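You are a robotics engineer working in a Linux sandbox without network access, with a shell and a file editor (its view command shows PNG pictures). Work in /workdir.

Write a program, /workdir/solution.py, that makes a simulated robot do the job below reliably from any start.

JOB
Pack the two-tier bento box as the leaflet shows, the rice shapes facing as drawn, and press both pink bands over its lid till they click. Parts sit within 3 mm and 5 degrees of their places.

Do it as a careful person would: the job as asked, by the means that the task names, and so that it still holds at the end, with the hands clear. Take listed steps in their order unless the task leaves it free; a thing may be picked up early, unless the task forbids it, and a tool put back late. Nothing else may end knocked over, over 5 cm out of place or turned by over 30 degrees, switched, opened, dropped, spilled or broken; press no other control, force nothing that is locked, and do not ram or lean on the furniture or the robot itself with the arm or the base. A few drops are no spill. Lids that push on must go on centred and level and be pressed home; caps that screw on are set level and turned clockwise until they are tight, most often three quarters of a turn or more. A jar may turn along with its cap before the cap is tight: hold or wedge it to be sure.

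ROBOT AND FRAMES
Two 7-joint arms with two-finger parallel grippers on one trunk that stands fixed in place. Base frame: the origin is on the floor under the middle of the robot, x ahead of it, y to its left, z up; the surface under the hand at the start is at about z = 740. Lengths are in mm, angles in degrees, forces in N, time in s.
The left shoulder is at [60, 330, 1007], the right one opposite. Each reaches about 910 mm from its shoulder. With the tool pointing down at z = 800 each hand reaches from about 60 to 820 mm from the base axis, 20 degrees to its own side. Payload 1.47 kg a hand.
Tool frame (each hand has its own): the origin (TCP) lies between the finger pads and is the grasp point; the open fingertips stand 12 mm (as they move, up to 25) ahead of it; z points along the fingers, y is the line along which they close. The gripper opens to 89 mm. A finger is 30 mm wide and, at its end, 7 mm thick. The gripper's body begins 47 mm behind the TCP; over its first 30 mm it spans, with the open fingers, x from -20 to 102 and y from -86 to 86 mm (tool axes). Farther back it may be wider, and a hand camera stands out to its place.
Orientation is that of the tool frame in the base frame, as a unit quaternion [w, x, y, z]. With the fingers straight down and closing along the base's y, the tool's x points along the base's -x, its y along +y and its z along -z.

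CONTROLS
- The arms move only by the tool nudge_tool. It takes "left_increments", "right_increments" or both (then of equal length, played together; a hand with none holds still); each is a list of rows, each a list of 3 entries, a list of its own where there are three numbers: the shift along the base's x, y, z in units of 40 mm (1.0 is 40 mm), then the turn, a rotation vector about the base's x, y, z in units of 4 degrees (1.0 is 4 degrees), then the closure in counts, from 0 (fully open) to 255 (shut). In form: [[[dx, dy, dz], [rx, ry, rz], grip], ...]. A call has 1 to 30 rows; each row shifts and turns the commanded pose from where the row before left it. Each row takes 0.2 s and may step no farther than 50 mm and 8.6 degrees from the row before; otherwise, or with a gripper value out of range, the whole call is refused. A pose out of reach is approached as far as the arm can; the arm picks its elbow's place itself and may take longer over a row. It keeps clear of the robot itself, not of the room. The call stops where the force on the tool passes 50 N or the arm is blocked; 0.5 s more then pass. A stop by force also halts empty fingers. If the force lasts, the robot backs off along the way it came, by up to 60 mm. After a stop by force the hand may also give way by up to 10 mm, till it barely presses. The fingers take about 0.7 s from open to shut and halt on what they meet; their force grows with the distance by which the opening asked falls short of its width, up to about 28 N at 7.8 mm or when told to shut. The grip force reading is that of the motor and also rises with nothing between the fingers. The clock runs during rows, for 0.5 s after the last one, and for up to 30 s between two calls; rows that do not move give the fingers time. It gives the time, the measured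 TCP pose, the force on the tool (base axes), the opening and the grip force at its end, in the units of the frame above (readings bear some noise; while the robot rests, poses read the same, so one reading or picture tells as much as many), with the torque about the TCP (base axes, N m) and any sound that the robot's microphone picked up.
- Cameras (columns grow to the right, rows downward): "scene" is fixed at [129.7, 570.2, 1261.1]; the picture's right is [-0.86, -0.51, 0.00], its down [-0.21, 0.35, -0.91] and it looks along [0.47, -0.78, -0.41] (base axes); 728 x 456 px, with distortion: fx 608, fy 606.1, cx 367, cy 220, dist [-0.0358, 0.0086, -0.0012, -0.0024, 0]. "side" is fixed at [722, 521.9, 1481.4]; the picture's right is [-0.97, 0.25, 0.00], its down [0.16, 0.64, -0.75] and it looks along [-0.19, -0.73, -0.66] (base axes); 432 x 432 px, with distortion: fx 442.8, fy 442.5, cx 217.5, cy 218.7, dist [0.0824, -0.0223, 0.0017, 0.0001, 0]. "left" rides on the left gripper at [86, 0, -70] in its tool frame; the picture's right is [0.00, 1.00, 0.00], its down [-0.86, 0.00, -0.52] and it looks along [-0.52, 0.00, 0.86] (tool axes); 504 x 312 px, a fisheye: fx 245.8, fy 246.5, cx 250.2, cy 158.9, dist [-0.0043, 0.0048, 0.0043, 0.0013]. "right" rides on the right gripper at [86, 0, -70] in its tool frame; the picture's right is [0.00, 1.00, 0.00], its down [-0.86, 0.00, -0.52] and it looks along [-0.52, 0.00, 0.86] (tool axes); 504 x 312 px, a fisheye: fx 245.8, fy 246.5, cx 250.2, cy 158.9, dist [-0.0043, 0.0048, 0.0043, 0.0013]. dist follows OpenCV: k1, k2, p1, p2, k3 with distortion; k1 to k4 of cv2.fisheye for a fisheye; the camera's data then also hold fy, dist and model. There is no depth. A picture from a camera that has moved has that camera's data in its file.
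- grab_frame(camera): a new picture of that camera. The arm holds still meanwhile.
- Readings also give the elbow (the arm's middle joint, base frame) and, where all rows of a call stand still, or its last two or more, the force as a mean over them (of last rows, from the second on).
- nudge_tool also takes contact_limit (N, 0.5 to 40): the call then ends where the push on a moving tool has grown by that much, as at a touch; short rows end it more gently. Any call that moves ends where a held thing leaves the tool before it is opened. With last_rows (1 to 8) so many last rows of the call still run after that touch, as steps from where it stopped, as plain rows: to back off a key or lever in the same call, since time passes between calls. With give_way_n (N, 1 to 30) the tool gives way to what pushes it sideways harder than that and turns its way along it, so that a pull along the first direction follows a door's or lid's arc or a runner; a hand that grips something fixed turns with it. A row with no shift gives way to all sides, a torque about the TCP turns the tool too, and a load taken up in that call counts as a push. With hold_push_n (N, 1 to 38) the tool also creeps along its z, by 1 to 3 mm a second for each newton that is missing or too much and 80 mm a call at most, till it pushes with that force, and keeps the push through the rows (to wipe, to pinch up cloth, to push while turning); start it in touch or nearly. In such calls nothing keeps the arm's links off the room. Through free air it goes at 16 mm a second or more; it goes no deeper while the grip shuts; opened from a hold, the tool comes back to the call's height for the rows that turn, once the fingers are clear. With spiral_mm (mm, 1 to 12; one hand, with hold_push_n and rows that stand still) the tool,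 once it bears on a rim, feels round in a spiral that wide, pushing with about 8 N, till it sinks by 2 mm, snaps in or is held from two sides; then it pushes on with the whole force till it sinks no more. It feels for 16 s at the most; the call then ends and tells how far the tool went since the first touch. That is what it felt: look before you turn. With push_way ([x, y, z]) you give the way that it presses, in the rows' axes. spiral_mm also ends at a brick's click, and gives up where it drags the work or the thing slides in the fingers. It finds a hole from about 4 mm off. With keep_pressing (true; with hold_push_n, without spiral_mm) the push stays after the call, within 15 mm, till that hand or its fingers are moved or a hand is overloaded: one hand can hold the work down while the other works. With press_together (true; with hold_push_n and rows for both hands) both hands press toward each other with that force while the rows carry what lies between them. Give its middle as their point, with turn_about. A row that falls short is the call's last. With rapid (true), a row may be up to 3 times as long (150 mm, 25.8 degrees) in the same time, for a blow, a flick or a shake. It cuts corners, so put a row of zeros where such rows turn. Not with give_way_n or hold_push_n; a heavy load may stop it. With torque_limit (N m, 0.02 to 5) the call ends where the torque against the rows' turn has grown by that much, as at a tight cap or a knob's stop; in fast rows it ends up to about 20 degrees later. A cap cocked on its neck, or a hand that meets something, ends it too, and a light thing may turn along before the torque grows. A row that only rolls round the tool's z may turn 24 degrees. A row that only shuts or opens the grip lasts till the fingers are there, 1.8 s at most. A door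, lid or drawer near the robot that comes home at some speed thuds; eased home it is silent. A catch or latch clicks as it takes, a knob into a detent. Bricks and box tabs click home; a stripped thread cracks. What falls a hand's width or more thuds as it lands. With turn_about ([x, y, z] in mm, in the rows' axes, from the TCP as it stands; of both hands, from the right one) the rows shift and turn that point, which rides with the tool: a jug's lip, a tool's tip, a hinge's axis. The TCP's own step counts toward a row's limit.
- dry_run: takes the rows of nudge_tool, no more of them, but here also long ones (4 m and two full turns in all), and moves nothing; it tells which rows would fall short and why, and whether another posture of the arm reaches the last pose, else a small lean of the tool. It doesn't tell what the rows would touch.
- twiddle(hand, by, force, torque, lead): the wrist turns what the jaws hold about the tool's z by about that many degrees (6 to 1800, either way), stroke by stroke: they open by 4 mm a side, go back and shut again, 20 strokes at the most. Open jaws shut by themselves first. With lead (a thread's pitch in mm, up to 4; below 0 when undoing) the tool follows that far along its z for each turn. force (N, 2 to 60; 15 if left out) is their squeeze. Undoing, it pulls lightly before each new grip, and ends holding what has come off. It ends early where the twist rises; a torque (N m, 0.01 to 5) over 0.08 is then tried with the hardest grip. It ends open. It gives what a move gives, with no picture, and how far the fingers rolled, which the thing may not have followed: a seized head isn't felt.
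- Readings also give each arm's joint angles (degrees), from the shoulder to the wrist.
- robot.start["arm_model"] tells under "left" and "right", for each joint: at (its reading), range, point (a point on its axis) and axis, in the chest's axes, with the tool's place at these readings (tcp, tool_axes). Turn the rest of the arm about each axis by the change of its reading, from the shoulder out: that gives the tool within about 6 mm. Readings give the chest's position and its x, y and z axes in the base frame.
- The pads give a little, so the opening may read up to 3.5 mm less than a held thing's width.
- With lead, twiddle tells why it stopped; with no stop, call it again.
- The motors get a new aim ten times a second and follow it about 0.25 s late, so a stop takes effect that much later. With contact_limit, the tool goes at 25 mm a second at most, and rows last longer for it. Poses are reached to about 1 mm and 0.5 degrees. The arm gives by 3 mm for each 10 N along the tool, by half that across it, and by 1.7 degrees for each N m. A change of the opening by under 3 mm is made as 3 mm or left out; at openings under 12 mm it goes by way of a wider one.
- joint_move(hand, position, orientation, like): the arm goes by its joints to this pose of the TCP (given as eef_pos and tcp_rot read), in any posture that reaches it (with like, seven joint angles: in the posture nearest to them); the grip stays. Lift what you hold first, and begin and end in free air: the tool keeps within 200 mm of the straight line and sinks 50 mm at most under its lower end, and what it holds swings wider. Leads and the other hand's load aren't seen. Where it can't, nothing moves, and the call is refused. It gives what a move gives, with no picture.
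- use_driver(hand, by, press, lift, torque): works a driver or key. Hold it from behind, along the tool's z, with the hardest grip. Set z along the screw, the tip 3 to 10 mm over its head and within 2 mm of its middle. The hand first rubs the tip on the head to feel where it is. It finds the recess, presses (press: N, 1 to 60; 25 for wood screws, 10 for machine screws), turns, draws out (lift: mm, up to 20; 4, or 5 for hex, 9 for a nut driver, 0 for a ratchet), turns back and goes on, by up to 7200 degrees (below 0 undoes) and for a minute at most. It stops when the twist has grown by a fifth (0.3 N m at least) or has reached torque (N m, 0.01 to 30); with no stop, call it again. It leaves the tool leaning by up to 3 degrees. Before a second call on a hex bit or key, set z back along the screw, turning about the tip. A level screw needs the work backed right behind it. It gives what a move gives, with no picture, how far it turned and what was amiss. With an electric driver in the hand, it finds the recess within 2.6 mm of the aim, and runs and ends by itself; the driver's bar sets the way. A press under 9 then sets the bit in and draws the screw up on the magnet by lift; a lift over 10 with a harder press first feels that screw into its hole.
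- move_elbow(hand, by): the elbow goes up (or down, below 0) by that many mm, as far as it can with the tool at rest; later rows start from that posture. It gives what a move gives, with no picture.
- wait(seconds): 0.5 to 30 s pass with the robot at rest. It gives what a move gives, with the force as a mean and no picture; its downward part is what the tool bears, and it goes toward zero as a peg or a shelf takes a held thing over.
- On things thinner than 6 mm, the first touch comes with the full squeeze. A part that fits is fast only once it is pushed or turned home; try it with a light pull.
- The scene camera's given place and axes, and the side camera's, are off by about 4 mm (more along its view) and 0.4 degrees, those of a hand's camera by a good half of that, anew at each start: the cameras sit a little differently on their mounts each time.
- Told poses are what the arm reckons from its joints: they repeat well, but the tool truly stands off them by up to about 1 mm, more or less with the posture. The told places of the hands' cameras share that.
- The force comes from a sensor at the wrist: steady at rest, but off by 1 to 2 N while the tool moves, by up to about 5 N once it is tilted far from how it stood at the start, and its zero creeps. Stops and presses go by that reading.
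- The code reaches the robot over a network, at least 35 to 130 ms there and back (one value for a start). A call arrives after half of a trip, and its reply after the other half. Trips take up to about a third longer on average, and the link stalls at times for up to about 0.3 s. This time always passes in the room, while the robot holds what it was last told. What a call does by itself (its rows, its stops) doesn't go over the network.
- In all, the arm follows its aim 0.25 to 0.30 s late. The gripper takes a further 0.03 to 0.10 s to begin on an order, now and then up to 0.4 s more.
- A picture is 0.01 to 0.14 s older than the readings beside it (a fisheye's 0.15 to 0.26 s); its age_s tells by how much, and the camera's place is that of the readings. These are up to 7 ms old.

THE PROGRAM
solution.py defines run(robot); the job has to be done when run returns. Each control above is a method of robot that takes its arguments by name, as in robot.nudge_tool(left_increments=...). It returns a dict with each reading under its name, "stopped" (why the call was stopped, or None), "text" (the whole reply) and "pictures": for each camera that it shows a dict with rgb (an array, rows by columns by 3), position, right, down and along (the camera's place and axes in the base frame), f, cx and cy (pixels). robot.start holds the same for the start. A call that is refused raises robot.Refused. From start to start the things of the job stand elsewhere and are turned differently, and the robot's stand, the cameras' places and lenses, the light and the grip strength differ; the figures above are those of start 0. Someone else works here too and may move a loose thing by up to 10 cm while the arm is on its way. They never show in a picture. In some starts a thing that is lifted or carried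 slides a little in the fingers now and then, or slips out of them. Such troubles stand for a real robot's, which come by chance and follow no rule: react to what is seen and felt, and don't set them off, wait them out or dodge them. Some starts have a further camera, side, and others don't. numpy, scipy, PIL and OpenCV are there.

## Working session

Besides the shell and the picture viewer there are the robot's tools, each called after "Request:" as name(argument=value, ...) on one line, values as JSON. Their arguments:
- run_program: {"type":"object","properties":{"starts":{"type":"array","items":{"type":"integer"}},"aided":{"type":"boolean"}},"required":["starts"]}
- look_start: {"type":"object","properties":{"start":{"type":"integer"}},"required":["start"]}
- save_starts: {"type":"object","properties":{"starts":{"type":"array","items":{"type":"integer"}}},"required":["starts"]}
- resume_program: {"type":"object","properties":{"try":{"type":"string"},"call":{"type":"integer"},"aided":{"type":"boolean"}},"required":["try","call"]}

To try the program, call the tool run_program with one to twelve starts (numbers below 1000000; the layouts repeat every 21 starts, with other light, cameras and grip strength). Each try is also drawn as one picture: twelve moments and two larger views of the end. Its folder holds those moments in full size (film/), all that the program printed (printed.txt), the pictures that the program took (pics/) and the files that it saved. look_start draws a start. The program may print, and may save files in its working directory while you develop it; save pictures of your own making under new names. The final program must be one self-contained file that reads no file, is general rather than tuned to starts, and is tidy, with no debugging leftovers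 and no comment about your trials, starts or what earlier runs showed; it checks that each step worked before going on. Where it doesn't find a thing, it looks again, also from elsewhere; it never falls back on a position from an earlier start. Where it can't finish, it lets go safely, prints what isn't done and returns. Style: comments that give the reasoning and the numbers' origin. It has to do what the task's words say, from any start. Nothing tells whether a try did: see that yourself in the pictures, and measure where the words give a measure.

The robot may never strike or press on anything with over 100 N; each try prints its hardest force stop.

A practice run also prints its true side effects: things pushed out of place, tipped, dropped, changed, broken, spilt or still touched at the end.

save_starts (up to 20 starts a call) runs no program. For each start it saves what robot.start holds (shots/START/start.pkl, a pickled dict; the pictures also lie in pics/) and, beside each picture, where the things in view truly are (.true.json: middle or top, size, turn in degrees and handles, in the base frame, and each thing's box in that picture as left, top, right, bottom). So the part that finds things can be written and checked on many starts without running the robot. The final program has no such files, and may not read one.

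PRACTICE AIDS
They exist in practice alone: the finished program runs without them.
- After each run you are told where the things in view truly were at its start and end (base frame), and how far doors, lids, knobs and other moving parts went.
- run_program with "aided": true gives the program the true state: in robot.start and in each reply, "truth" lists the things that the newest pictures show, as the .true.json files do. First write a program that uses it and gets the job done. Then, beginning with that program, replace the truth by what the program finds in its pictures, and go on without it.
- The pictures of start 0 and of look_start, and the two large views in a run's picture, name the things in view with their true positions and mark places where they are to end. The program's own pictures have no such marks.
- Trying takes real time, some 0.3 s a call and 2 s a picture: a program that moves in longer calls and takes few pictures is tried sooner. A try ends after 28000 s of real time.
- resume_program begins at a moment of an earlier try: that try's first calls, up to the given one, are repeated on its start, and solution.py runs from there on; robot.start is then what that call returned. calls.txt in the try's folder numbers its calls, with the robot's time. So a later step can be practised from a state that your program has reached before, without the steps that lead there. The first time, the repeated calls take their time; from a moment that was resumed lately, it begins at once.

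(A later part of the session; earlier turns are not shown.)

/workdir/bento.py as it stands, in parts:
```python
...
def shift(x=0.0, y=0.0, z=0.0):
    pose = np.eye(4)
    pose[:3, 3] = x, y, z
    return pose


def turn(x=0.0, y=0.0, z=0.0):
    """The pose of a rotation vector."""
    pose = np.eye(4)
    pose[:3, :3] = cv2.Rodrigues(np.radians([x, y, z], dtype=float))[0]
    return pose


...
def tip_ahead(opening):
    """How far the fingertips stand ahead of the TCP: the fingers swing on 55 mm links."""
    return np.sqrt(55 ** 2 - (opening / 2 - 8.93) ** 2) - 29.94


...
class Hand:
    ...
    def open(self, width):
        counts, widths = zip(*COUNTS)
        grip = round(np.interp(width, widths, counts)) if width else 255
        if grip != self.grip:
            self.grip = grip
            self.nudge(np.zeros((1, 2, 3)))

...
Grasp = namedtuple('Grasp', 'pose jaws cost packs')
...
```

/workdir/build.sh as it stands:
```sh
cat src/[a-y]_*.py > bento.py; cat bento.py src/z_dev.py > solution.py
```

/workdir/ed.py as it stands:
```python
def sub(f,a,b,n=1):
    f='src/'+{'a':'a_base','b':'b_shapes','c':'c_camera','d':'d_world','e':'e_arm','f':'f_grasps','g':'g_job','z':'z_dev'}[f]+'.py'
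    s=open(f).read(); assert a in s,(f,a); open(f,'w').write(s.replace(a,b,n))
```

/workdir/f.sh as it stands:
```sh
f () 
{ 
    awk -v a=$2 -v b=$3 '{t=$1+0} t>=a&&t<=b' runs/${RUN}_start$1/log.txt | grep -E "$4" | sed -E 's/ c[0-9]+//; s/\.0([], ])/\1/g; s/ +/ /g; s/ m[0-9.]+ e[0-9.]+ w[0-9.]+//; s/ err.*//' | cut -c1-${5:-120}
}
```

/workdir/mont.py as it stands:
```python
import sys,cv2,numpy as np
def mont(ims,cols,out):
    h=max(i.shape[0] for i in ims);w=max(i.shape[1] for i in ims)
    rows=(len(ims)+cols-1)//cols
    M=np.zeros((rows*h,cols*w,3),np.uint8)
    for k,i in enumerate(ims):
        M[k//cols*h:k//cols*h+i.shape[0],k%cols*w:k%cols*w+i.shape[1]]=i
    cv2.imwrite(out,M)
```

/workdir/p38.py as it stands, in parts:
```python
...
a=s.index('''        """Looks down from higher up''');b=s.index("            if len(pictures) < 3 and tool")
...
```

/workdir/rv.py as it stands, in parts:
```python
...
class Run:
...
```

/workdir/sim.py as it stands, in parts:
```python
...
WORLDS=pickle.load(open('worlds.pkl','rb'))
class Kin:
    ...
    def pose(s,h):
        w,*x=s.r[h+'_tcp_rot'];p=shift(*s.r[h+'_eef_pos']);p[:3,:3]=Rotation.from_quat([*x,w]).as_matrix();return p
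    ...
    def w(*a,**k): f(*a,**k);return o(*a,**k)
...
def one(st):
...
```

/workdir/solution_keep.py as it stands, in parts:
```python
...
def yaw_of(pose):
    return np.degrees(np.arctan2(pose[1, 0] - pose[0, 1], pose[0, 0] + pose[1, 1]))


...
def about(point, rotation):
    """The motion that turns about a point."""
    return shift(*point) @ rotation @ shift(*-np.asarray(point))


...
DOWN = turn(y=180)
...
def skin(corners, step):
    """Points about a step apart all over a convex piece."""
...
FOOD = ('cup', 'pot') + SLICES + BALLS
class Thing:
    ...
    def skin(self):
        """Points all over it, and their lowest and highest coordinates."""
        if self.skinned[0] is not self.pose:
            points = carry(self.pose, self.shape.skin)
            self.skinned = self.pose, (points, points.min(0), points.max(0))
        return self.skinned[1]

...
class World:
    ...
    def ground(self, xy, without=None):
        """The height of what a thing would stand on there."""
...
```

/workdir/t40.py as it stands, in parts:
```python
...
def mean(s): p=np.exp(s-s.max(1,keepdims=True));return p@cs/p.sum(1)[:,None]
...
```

```bash
cd /workdir && python rv.py 061_100 1 3 70 71 80; RUN=056; . ./f.sh; grep -B8 -m1 "cup does not go" runs/056_start69/log.txt | grep -E "take|load|touch|stack|left the" | cut -c1-170; cat > t43.py <<'E'
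from rv import *
R=Run('061_100')
for n in (70,71,80,85):
    t=R.F[n]['tool'];print(n,t[:3,3],round(yaw_of(t@DOWN)),t[:3,2].round(2).tolist(),t[:3,1].round(2).tolist(),R.F[n]['joints'])
E
python t43.py
```

```text
923s c605 p91  take right 453.7,-371.5,781.7 y105.0 t49.0 [14.  21.5 24.  14. ]
955s c628 p93   stack  340.0,-39.3,779.0 y-90.0 t0.0 m0.22 e0.38 w0.33 | true [341.0, -39.0, 804.0] y-90.0 t0 err [-1.  -0.3  0.5] dy-0.0
955s c628 p93   load 24.2 0.0 | true [363.0, 18.0, 799.0] y18.0 t0 err [-9.4  0.9 59. ]
961s c631 p93    .. nudge_tool stopped in row 11 (right hand): touch  [([328.3, 19.1, 844.4], [0.6, -1.4, 0.6])]
70 [365.8  38.8 890.8] 0 [-0.59, -0.01, -0.81] [-0.01, 1.0, -0.0] [  34.6   28.3    6.1   93.4   19.3   87.5 -145.8]
71 [364.4  38.4 890.4] 1 [-0.59, -0.01, -0.81] [-0.01, 1.0, -0.0] [  35.8   28.     4.6   93.7   19.9   87.4 -146.2]
80 [363.9  39.7 890.8] 1 [-0.59, -0.01, -0.81] [-0.01, 1.0, -0.0] [  34.3   28.2    6.7   93.6   19.1   87.2 -145.6]
85 [361.   40.3 889.2] 1 [-0.76, -0.01, -0.66] [-0.01, 1.0, -0.0] [  34.2   37.8    3.5   82.8   25.6  100.5 -147.6]
```

View /workdir/v/a.png

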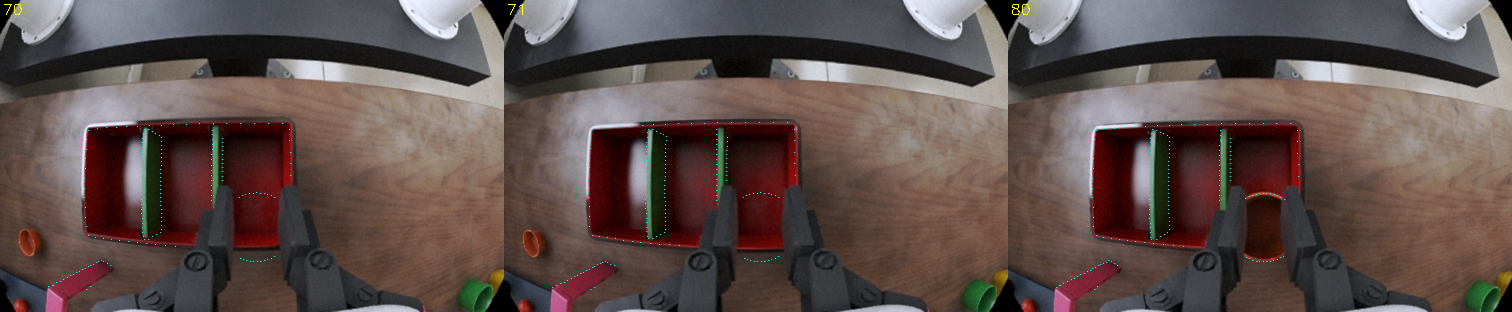

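```bash
cd /workdir
cat src/a_base.py; sed -n 1,111p src/b_shapes.py; sed -n 150,177p src/b_shapes.py; sed -n 1,94p src/e_arm.py; awk 'length>120{print FILENAME":"FNR": "length}' src/[a-y]_*.py
```

```text
"""Packs the two-tier bento box as its leaflet shows.

The hand cameras survey the table and every part is fitted to its outline in the pictures. The
box is carried to a clear place that both arms reach. Each part is then fetched with a grasp that
is planned round its neighbours, set down on the way where it has to be gripped otherwise, put in
its place, measured there and corrected if need be. Lengths are in mm, angles in degrees, forces
in N; a pose is a 4 x 4 matrix in the base frame unless its name says otherwise.
"""
import itertools
from collections import namedtuple
from contextlib import contextmanager
from functools import lru_cache

import cv2
import numpy as np
from scipy import ndimage
from scipy.optimize import least_squares
from scipy.sparse.csgraph import dijkstra
from scipy.spatial import ConvexHull, cKDTree
from scipy.spatial.transform import Rotation

TABLE = 740.0
UP = np.array([0.0, 0.0, 1.0])


class Setback(Exception):
    """A step did not work out; the job looks again and has another go."""


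# ---------------------------------------------------------------------------------------- poses

def shift(x=0.0, y=0.0, z=0.0):
    pose = np.eye(4)
    pose[:3, 3] = x, y, z
    return pose


def turn(x=0.0, y=0.0, z=0.0):
    """The pose of a rotation vector."""
    pose = np.eye(4)
    pose[:3, :3] = cv2.Rodrigues(np.radians([x, y, z], dtype=float))[0]
    return pose


def inverse(pose):
    return np.linalg.inv(pose)


def carry(pose, points):
    return points @ pose[:3, :3].T + pose[:3, 3]


def unit(vectors):
    return vectors / np.maximum(np.linalg.norm(vectors, axis=-1, keepdims=True), 1e-9)


def rotation_between(a, b):
    """The rotation vector, in base axes, that turns pose a into pose b."""
    return Rotation.from_matrix(b[:3, :3] @ a[:3, :3].T).as_rotvec(degrees=True)


def angle_between(a, b):
    return np.degrees(np.arccos(np.clip(unit(a) @ unit(b), -1, 1)))


def distance(a, b):
    return np.linalg.norm(a[:3, 3] - b[:3, 3])


def yaw_of(pose):
    return np.degrees(np.arctan2(pose[1, 0] - pose[0, 1], pose[0, 0] + pose[1, 1]))


def tilt_of(pose):
    return angle_between(pose[:3, 2], UP)


def wrap(angle, period=360):
    return (angle + period / 2) % period - period / 2


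def about(point, rotation):
    """The motion that turns about a point."""
    return shift(*point) @ rotation @ shift(*-np.asarray(point))


def ramp(value, zero, one):
    return np.clip((value - zero) / (one - zero), 0, 1)


# Fingers straight down, closing along y.
DOWN = turn(y=180)


# --------------------------------------------------------------------------------------- shapes
# Each part is a few convex pieces, with its origin in the middle of its foot. The sizes were
# measured on the parts with the hand cameras and the jaws.

def prism(circles, levels):
    """Corners of the hull of circles (x, y, radius), at levels (z, how far drawn in)."""
    angles = np.radians(np.arange(0, 360, 11.25))
    points = np.array([(x + max(r - inset, 0) * np.cos(a), y + max(r - inset, 0) * np.sin(a), z)
                       for x, y, r in circles for z, inset in levels for a in angles])
    flat = len(levels) == 1
    return points[ConvexHull(points[:, :2] if flat else points).vertices]


def slab(half_x, half_y, heights, round_by=0.0, x=0.0, y=0.0):
    corners = [(x + i * (half_x - round_by), y + j * (half_y - round_by), round_by)
               for i in (-1, 1) for j in (-1, 1)]
    return prism(corners, [(z, 0) for z in heights])


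def lathe(profile):
    """A body of revolution from its (radius, z) pairs."""
    return prism([(0, 0, 50)], [(z, 50 - r) for r, z in profile])


def ball(radius, middle):
    """A ball whose middle stands so high over its flat foot."""
    rise = np.linspace(np.arcsin(-middle / radius), np.pi / 2, 14)
    return lathe(zip(radius * np.cos(rise), middle + radius * np.sin(rise)))


def walls(foot, rim):
    """Floor and 4 mm walls of the box or the tier."""
    return ([slab(87, 48, (foot, foot + 4))]
            + [slab(2, 48, (foot, rim), x=85 * s) for s in (-1, 1)]
            + [slab(87, 2, (foot, rim), y=46 * s) for s in (-1, 1)])


def skin(corners, step):
    """Points about a step apart all over a convex piece."""
    points = [corners]
    for triangle in corners[ConvexHull(corners).simplices]:
        n = int(np.ptp(triangle, axis=0).max() * 1.5 / step) + 1
        i, j = np.triu_indices(n + 1)
        points.append(np.stack([i, j - i, n - j], 1) / n @ triangle)
    points = np.vstack(points)
    return points[np.unique(np.round(points / step), axis=0, return_index=True)[1]]


LYING, FLAT, OVER = turn(x=90), turn(y=90), turn(y=180)


class Shape:
    """looks: (colour, piece) pairs whose outlines show in a picture. solids: what is in the way.
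    section: the height at which the part is searched for. repeat: the turn after which it looks
    the same, 0 if it is round. sides: the turns that lay it on each side that it may fall on."""

    def __init__(self, looks, section, repeat, solids=None, sides=(), step=2.0):
        self.looks, self.section, self.repeat, self.sides = looks, section, repeat, sides
        self.solids = solids or [piece for _, piece in looks]
        self.bounds = np.array([(piece.min(0), piece.max(0)) for piece in self.solids])
        self.corners = np.vstack(self.solids)
        self.skin = np.vstack([skin(piece, step) for piece in self.solids])
        self.height = self.corners[:, 2].max()
        self.middle = np.array([0, 0, self.height / 2])
        self.radius = np.linalg.norm(self.corners[:, :2], axis=1).max()
        self.symmetries = [turn(z=yaw) for yaw in range(0, 360, repeat or 15)]
        self.upside_down = shift(z=self.height) @ OVER


RICE_LEVELS = [(0, 2.5), (1, .7), (3, 0), (23, 0), (25.2, .8), (26.2, 2.5)]
# The leaflet leans back by 30 degrees, and others stand in line with it. The origin is its
# lower right corner.
LEAFLETS = np.array([(x, y, z) for y in (0, 900) for x, z in ((0, 0), (150, 260), (170, 0))], float)

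SHAPES = {
    'leaflets': Shape([], 0, 360, [LEAFLETS], step=7),
    # The window sill, with its origin on the floor at the wall.
    'sill': Shape([], 0, 360, [slab(250, 31, (999, 1033), x=250, y=31)], step=7),
    'tray': Shape([('slate', slab(160, 87, (0, 9), 14))], 9, 180, step=4),
    'box': Shape([('red', slab(83.2, 45, (44,), 3))], 44, 180,
                 walls(0, 45) + [slab(11, 54, (1, 8), x=55 * s) for s in (-1, 1)]),
    'tier': Shape([('red', slab(83.2, 45, (50,), 3))], 50, 180, walls(6, 51) + [slab(82, 43, (0, 6))]),
    'lid': Shape([('red', slab(23.5, 6.7, (15, 36.3), 1.5)), ('lacquer', slab(87, 48, (11.5,), 6.5))], 30, 180,
                 [slab(24, 7, (14, 39)), slab(87, 48, (0, 15))]),
    'band': Shape([('pink', slab(11, 53, (92, 100)))]
                  + [('pink', slab(11, 2, (0, 92), y=51 * s)) for s in (-1, 1)], 96, 180, sides=[FLAT]),
    'divider': Shape([('green', slab(2, 43.5, (0, 33)))], 28, 180, sides=[FLAT]),
    'divider top': Shape([('light', slab(2, 43.5, (33,)))], 33, 180, [slab(2, 43.5, (0, 33))]),
    'rack': Shape([], 0, 180, [slab(85, 32, (0, 8)), slab(85, 32, (8, 17))]),
    # Two lobes and a tip; the tip points along -y.
    'heart': Shape([('rose', prism([(10.3 * s, 8.3, 12), (0, -15.7, 4.7)], RICE_LEVELS)) for s in (-1, 1)],
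                   16, 360, sides=[LYING @ turn(z=roll) for roll in (-50.6, 50.6, 180)]),
    # The origin is under its red dot, and one corner points along +y.
    'triangle': Shape([('white', prism([(-14.2, -8.2, 8.5), (14.2, -8.2, 8.5), (0, 16.4, 8.5)], RICE_LEVELS))],
                      16, 120, sides=[LYING]),
    # Against the table, the cup's pale rim hardly shows.
    'cup': Shape([('orange', lathe([(14.7, 0), (19.6, 20)]))], 15, 0, [lathe([(14.7, 0), (20.2, 20)])], [turn(x=75)]),
    'roll': Shape([('yellow', lathe([(16.5, 0), (17.6, 1.2), (17.6, 24.6), (16.5, 25.8)]))], 16, 0, sides=[LYING]),
    'pot': Shape([('blue', lathe([(14.7, 18), (14.7, 27), (13.7, 28)])), ('sauce', lathe([(12.5, 0), (12.5, 18)]))],
                 22, 0, sides=[turn(x=82)]),
    'fish cake': Shape([('white', lathe([(16, 0), (16.9, 1), (16.9, 19), (16, 20)]))], 15, 0, sides=[LYING]),
    'tomato': Shape([('tomato', ball(12.9, 12))], 13, 0),
    'meatball': Shape([('brown', ball(13.2, 12.3))], 13, 0),
}
# Against the tier's red lining only the cup's bright rim stands out.
PACKED_CUP = Shape([('rim', lathe([(20.2, 20)]))], 20, 0, SHAPES['cup'].solids)
# A divider is also the same upside down.
SHAPES['divider'].symmetries += [shift(z=33) @ turn(x=180), shift(z=33) @ turn(y=180)]
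BALLS = ('tomato', 'meatball')
# These have the same outline either way up.

# ---------------------------------------------------------------------------------- the gripper

def tip_ahead(opening):
    """How far the fingertips stand ahead of the TCP: the fingers swing on 55 mm links."""
    return np.sqrt(55 ** 2 - (opening / 2 - 8.93) ** 2) - 29.94


@lru_cache(maxsize=None)
def hand_boxes(opening):
    """Low and high corners of boxes round the gripper, in the tool frame, as the other hand's
    camera shows it. The first eight are the fingers and their links."""
    pad, tip = opening / 2, tip_ahead(opening)
    finger = [((-15.5, pad, tip - 40), (15.5, pad + 7, tip)),
              ((-8, pad, tip - 42), (8, pad + 13.2, tip - 7.5)),
              ((-15, pad, tip - 64), (15, pad + 17, tip - 40)),
              ((-8, pad, -90), (8, 55 + .36 * opening, tip - 50))]
    mirrored = [((x0, -y1, z0), (x1, -y0, z1)) for (x0, y0, z0), (x1, y1, z1) in finger]
    body = [((-25, -53, -100), (31, 53, -47)), ((-38, -55, -180), (38, 55, -100)),
            ((-40, -40, -303), (40, 40, -180)), ((-57, -17, -123), (-30, 17, -80))]
    camera = [((73, -15, -101), (112, 15, -63)), ((30, -6, -128), (85, 6, -85))]
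    return np.array(finger + mirrored + body + camera)


def box_corners(boxes):
    pick = np.array(list(itertools.product((0, 1), repeat=3)))
    return boxes[:, pick, np.arange(3)]



# ----------------------------------------------------------------------------------------- arms
# Links and joint ranges as robot.start['arm_model'] gives them. The left arm counts every other
# joint the other way round. The ranges keep 10 degrees in hand for corrections. The shoulder is
# not turned backward, toward the trunk, and the wrist is not bent backward, since joint_move will
# not take a load through the straight wrist.

SHOULDER = {'left': np.array([60., 330, 1007]), 'right': np.array([60., -330, 1007])}
SENSE = {'left': np.array([-1., 1, -1, 1, -1, 1, -1]), 'right': np.ones(7)}
UPPER_ARM, FOREARM, WRIST = np.array([52.5, 0, 293]), np.array([-77.5, 0, 342.5]), np.array([-76, 0, 246.8])
LOWEST = np.array([-100, -106, -165, 7, -165, 3, -165])
HIGHEST = np.array([100, 108, 165, 171, 165, 168, 165])
HALF_TURN = np.diag([-1., -1, 1])
# Balls of these radii cover the arm as the other hand's camera shows it. Six lie along the forearm,
# which bulges outward toward the wrist. Three cover the elbow's housing, which stands out by 108 mm;
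# their centres are in the forearm's frame. The last three are the hand's, in the tool frame.
RADII = np.array([80, 80, 80, 72, 68, 68, 58, 58, 58, 70, 85, 70])
BULGES = (0, 0, 8, 16, 24, 24)
HOUSING_BALLS = np.array([(0, -70, 0), (-39, -70, 35), (-77.5, -70, 70)])
HAND_BALLS = np.array([(0, 0, -170), (30, 0, -90), (0, 0, -30)])
# A resting hand is out of the other's way and clear of everything.
REST = {'left': shift(320, 380, 1000) @ turn(z=270) @ DOWN, 'right': shift(320, -300, 1000) @ turn(z=270) @ DOWN}


def round_z(angles):
    c, s, o = np.cos(angles), np.sin(angles), np.zeros_like(angles)
    return np.stack([c, -s, o, s, c, o, o, o, o + 1], -1).reshape(-1, 3, 3)


def round_y(angles):
    c, s, o = np.cos(angles), np.sin(angles), np.zeros_like(angles)
    return np.stack([c, o, s, o, o + 1, o, -s, o, c], -1).reshape(-1, 3, 3)


def forward(side, joints):
    """For rows of joint angles: the tool's poses, and the centres of balls that cover the arm."""
    q = np.radians(np.atleast_2d(joints) * SENSE[side]).T
    upper = round_z(q[0]) @ round_y(q[1]) @ round_z(q[2])
    fore = upper @ round_y(q[3])
    flange = fore @ round_z(q[4]) @ round_y(q[5])
    outward = -SENSE[side][0] * flange[:, :, 1]
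    elbow = SHOULDER[side] + upper @ UPPER_ARM
    wrist = elbow + fore @ FOREARM
    tools = np.tile(np.eye(4), (len(wrist), 1, 1))
    tools[:, :3, :3], tools[:, :3, 3] = flange @ round_z(q[6]) @ HALF_TURN, wrist + flange @ WRIST
    balls = [elbow + (wrist - elbow) * k / 5 + bulge * outward for k, bulge in enumerate(BULGES)]
    balls += [elbow + fore @ centre for centre in HOUSING_BALLS * (1, SENSE[side][0], 1)]
    return tools, np.stack(balls + [tools[:, :3] @ (*centre, 1) for centre in HAND_BALLS], 1)


def postures(side, tool):
    """Joint angles that reach a pose, and how awkward each set is. With the last joint chosen,
    the wrist's place is known and the other six follow in closed form."""
    q7 = np.radians(np.tile(np.arange(-165, 165.1, 1.5), 2))
    flange = tool[:3, :3] @ HALF_TURN @ round_z(-q7)
    reach = tool[:3, 3] - flange @ WRIST - SHOULDER[side]
    a, b = np.linalg.norm(UPPER_ARM), np.linalg.norm(FOREARM)
    bend = ((reach ** 2).sum(1) - a * a - b * b) / (2 * a * b)
    q4 = np.arctan2(*UPPER_ARM[::2]) - np.arctan2(*FOREARM[::2]) + np.arccos(np.clip(bend, -1, 1))
    in_fore, in_flange = round_y(-q4) @ UPPER_ARM + FOREARM, np.einsum('nji,nj->ni', flange, reach)
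    pitch = in_fore[:, 2] / np.hypot(in_flange[:, 0], in_flange[:, 2])
    q6 = np.arctan2(-in_flange[:, 0], in_flange[:, 2])
    q6 += np.repeat([1, -1], len(q7) // 2) * np.arccos(np.clip(pitch, -1, 1))
    rolled = flange @ round_y(-q6)
    across = np.einsum('nji,nj->ni', rolled, reach) * np.sign(in_fore[:, :1])
    q5 = np.arctan2(-across[:, 1], across[:, 0])
    upper = rolled @ round_z(-q5) @ round_y(-q4)
    ahead = np.where((upper[:, :2, 2] * reach[:, :2]).sum(1) >= 0, 1, -1)
    q1, q3 = np.arctan2(*(ahead * upper[:, 1::-1, 2].T)), np.arctan2(ahead * upper[:, 2, 1], -ahead * upper[:, 2, 0])
    joints = np.degrees([q1, ahead * np.arccos(np.clip(upper[:, 2, 2], -1, 1)), q3, q4, q5, q6, q7]).T
    joints[:, 5] = wrap(joints[:, 5] - 45) + 45
    spare = np.minimum(joints - LOWEST, HIGHEST - joints).min(1)
    # Left to itself the arm carries its elbow high over the line from shoulder to wrist. A
    # nearly straight arm is soft and slow to follow.
    elbow = upper @ UPPER_ARM
    level = unit(np.cross(reach, UP))
    aside, over = np.abs((elbow * level).sum(1)), (elbow * unit(np.cross(level, reach))).sum(1)
    awkward = (aside + .5 * (298 - elbow[:, 2]) + 4 * np.maximum(20 - spare, 0) + 1500 * np.maximum(bend - .8, 0))
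    good = (np.abs(bend) < .97) & (np.abs(pitch) < 1.0005) & (spare >= 0) & (over > .6 * aside)
    return joints[good] * SENSE[side], awkward[good] / 100


# Counts of the gripper and the openings that they give.
COUNTS = ((252, 0), (230, 7.9), (200, 18.7), (170, 30), (150, 36.7), (130, 43.9), (100, 54), (50, 72), (0, 88.8))
OPEN = 88.8
# Free travel keeps this far from everything.
MARGIN = 14.0
# Lengths of rows. What slips out flies on at the hand's speed, so a load only goes 60 mm a second.
BRISK, LADEN = 25.0, 12.0
# A load stays 100 mm behind the table's front edge where it can, so that it would not roll off.
FRONT = 320.0


src/f_grasps.py:21: 122
```

```bash
cd /workdir && cat > p42.py <<'E'
from ed import sub
sub('f','''    return [Grasp(shift(*tip) @ turn(z=way) @ shift(z=up) @ turn(y=lean) @ DOWN @ shift(aside, 0, -tip_ahead(jaws.width)),
''','''    back = -tip_ahead(jaws.width)
    return [Grasp(shift(*tip) @ turn(z=way) @ shift(z=up) @ turn(y=lean) @ DOWN @ shift(aside, 0, back),
''')
E
python p42.py; sh build.sh; cat sim.py; python - <<'E'
import pickle,numpy as np
from bento import *
W=pickle.load(open('worlds.pkl','rb'))
print(type(W),len(W));w=W[0];print(type(w),w.keys() if isinstance(w,dict) else [type(x) for x in w])
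E
```

```text
# kinematic test of the planner on all layouts, perception replaced by the survey's poses
import sys,pickle,time,numpy as np,traceback
import bento
from bento import *
np.set_printoptions(precision=0,suppress=True,linewidth=200)
WORLDS=pickle.load(open('worlds.pkl','rb'))
class Kin:
    class Refused(Exception): pass
    def __init__(s,st):
        s.start=pickle.load(open(f'shots/{st}/start.pkl','rb'));s.r={k:v for k,v in s.start.items() if k!='pictures'};s.t=0;s.notes=[]
    def pose(s,h):
        w,*x=s.r[h+'_tcp_rot'];p=shift(*s.r[h+'_eef_pos']);p[:3,:3]=Rotation.from_quat([*x,w]).as_matrix();return p
    def put(s,h,p,like):
        J,_=postures(h,p)
        if len(J):
            D=J-like;d=np.maximum(np.abs(D[:,[1,3,4,5,6]]).max(1),np.abs(D[:,0]+D[:,2]));s.r[h+'_joint angles']=J[d.argmin()]
            if d.min()>25: s.notes.append(f'jump{d.min():.0f}:{[f.name for f in traceback.extract_stack() if f.name not in ("w","go","move")][-5:-4]}{like}{J[d.argmin()]}')
        else: s.notes.append('unreach')
        x,y,z,w=Rotation.from_matrix(p[:3,:3]).as_quat();s.r[h+'_tcp_rot']=[w,x,y,z];s.r[h+'_eef_pos']=p[:3,3]
    def nudge_tool(s,**k):
        for h in('left','right'):
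            if h+'_increments' in k:
                p=s.pose(h)
                for d,r,g in k[h+'_increments']: p=shift(*np.array(d)*40)@about(p[:3,3],turn(*np.array(r)*4))@p;s.t+=.2
                s.put(h,p,np.array(s.r[h+'_joint angles']));c,w=zip(*COUNTS[::-1]);s.r[h+'_grip_width']=float(np.interp(g,c,w))
        s.t+=.6;return dict(s.r,stopped=None,heard='snap' if 'hold_push_n' in k else None)
    def joint_move(s,hand,position,orientation,like):
        s.t+=1+np.abs(np.array(like)-s.r[hand+'_joint angles']).max()/50
        s.r[hand+'_eef_pos'],s.r[hand+'_tcp_rot'],s.r[hand+'_joint angles']=position,orientation,like;return dict(s.r,stopped=None)
    def wait(s,seconds): s.t+=seconds;return dict(s.r,stopped=None)
bento.ball_in_cup=lambda t,c,p:t.pose
bento.fit=lambda t,start,*a,**k:Fit(start,1,99,1,1)
World.explain=lambda s,t,*a:Fit(t.pose,1,99,1,1)
World.refine=lambda s,t,*a,**k:Fit(t.pose,1,99,1,1)
Hand.look=lambda h:View(h.lens,h.tool,h.opening,h.mount)
_g=Hand.grasp
def g(h,t,jaws,held): h.open(jaws.grip);h.opening=h.robot.r[h.side+'_grip_width']=jaws.width;h.load,h.held,h.gripped=t,held,jaws.width;h.squeeze=h.robot.r[h.side+'_grasp_force']=5
Hand.grasp=g
Job.check_load=lambda j:None
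Job.measure_stack=lambda j,h,p:True
Hand.press=lambda h:True
_gl=Hand.glide
def gl(h,j):
    n=len(h.robot.notes);_gl(h,j);del h.robot.notes[n:]
Hand.glide=gl
OUT=[]
def wrapm(c,n,f):
    o=getattr(c,n)
    def w(*a,**k): f(*a,**k);return o(*a,**k)
    setattr(c,n,w)
wrapm(Job,'take',lambda j,p:OUT.append((p.thing.kind[:4] if p.release is not None else '*'+p.thing.kind[:4].upper())+p.hand.side[0].upper()*(p.release is None)+(f'{tilt_of(p.thing.pose@inverse(p.held)@DOWN):.0f}/{tilt_of(p.goal@inverse(p.held)@DOWN):.0f}' if p.release is None else '')))
wrapm(Job,'make_room',lambda j,t,*a:OUT.append('ROOM'))
_o=Setback.__init__
def _sb(s,*a): _o(s,*a);OUT.append(f'[{a[0]}:{[f.name for f in traceback.extract_stack() if f.name!='w'][-4:-2]}]')
Setback.__init__=_sb
0 and wrapm(Hand,"swing",lambda h,j,t:h.load and (t@h.held)[2,3]>TABLE+(135 if h.load.kind not in("box","tier","band","lid") else 99 if h.load.kind in("box","tier") else 185) and OUT.append(f"[{h.load.kind[:4]}^{(t@h.held)[2,3]-TABLE:.0f}]"))
def make(st):
    R=Kin(st);j=Job(R);W=j.world;T,W.wall,W.left=WORLDS[st];W.things=[Thing(k,p) for k,p in T];W.floor=TABLE;W.sill.pose=shift(y=W.wall)
    D=W.of('divider')
    for d in D: d.pose[2,3]=748
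    if not W.of('rack'): W.things.append(Thing('rack',shift(*np.mean([d.pose[:2,3] for d in D],0),TABLE)@turn(z=yaw_of(D[0].pose))))
    W.mark_left()
    for h in j.hands: R.joint_move(h.side,REST[h.side][:3,3],[1,0,0,0],postures(h.side,REST[h.side])[0][0]);R.put(h.side,REST[h.side],h.posture(REST[h.side])[0] if h.posture(REST[h.side]) else 0);h.read(R.r);h.aim=h.tool;h.settle()
    R.notes=[]
    return R,j
def one(st):
    OUT.clear();R,j=make(st);t0=time.time()
    try:
        j.persist(j.bring_box)
        for s in STEPS: j.persist(j.pack,s)
        j.hand.park()
    except Setback as e: OUT.append('FAIL')
    o=[x for x in OUT if x[0] in'*[RF'];o=[x for i,x in enumerate(o) if i==0 or x!=o[i-1]]
    print(st,f'{R.t:.0f}s real{time.time()-t0:.0f} box',j.world.of('box')[0].pose[:2,3],' '.join(o),R.notes,flush=True)
if __name__=='__main__':
    from multiprocessing import Pool
    with Pool(2) as p: p.map(one,[int(a) for a in sys.argv[1:]] or range(21),1)
<class 'list'> 21
<class 'tuple'> [<class 'list'>, <class 'numpy.float64'>, <class 'numpy.float64'>]
```

```bash
cd /workdir && cat > sim2.py <<'E'
# planner test on made-up layouts: parts drawn from the known ones, jittered
import sim
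from sim import *
BASE=list(WORLDS)
def gap(a,b): return cKDTree(a.skin[0][::3,:2]).query(b.skin[0][::3,:2])[0].min()
def invent(seed):
    r=np.random.default_rng(seed)
    for _ in range(300):
        T,wall,left=BASE[r.integers(21)];out=[Thing(k,p.copy()) for k,p in T if k in('leaflets','tray','box','lid')];ok=True
        y0=[t for t in out if t.kind=='lid'][0].pose[1,3]
        for kinds in(('tier',),('divider','rack'),('band',)):
            T2,w2,_=BASE[r.integers(21)];G=[Thing(k,p.copy()) for k,p in T2 if k in kinds];c=np.mean([g.pose[:3,3] for g in G],0)
            M=shift(*r.normal(size=2)*15)@shift(y=wall-w2)@about(c,turn(z=r.normal()*10))
            for g in G: g.pose=M@g.pose
            ok&=all(gap(g,o)>18 for g in G for o in out);out+=G
        if not ok: continue
        W=World();W.things=out;W.wall=wall
        P=np.array([p[:2,3]+(0,wall-w) for T2,w,_ in BASE for k,p in T2 if k in FOOD])
        for k in [k for k,p in T if k in FOOD]:
            for _ in range(200):
                xy=P[r.integers(len(P))]+r.normal(size=2)*12;xy[1]=max(xy[1],P[:,1].min());xy[0]=min(xy[0],P[:,0].max())
                t=Thing(k,shift(*xy,W.ground(xy))@turn(z=r.uniform(0,360)))
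                inside=any(np.linalg.norm((t.middle-o.middle)[:2])<50 for o in out if o.kind!='tray')
                if not inside and all(gap(t,o)>MIN for o in out if o.kind!='tray'): out.append(t);break
            else: ok=False
        if ok: return [(t.kind,t.pose) for t in out],wall,left
MIN=12
def two(seed):
    WORLDS[0]=invent(seed);print(seed,end=' ');one(0)
if __name__=='__main__':
    if sys.argv[1]=='gaps':
        for T,_,_ in BASE:
            X=[Thing(k,p) for k,p in T if k!='tray']
            print(round(min(gap(a,b) for a in X for b in X if a is not b and a.kind in FOOD and b.kind in FOOD)),round(min(gap(a,b) for a in X for b in X if a.kind in FOOD and b.kind not in FOOD)),round(min(gap(a,b) for a in X for b in X if a.kind in('tier','divider','band') and b.kind not in FOOD+(a.kind,'rack'))),end=' | ')
    else:
        for s in range(int(sys.argv[1]),int(sys.argv[2])): two(s)
E
export OMP_NUM_THREADS=1; timeout 300 python sim2.py gaps
```

```text
40 28 34 | 34 6 25 | 21 3 29 | 34 26 16 | 27 28 30 | 24 19 51 | 34 25 23 | 30 26 18 | 26 13 21 | 34 28 36 | 26 23 22 | 51 28 44 | 34 29 0 | 27 3 29 | 25 15 25 | 35 22 32 | 28 27 20 | 23 26 21 | 21 23 23 | 33 23 39 | 29 17 23 | 
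```

```bash
cd /workdir && sed -i 's/^MIN=12/MIN=20/' sim2.py && export OMP_NUM_THREADS=1 && (nohup timeout 2100 python sim2.py 0 60 > s1.txt 2>&1 &) ; (OMP_NUM_THREADS=1 nohup timeout 2100 python sim2.py 60 120 > s2.txt 2>&1 &); sleep 1; echo started
```

```text
started
```

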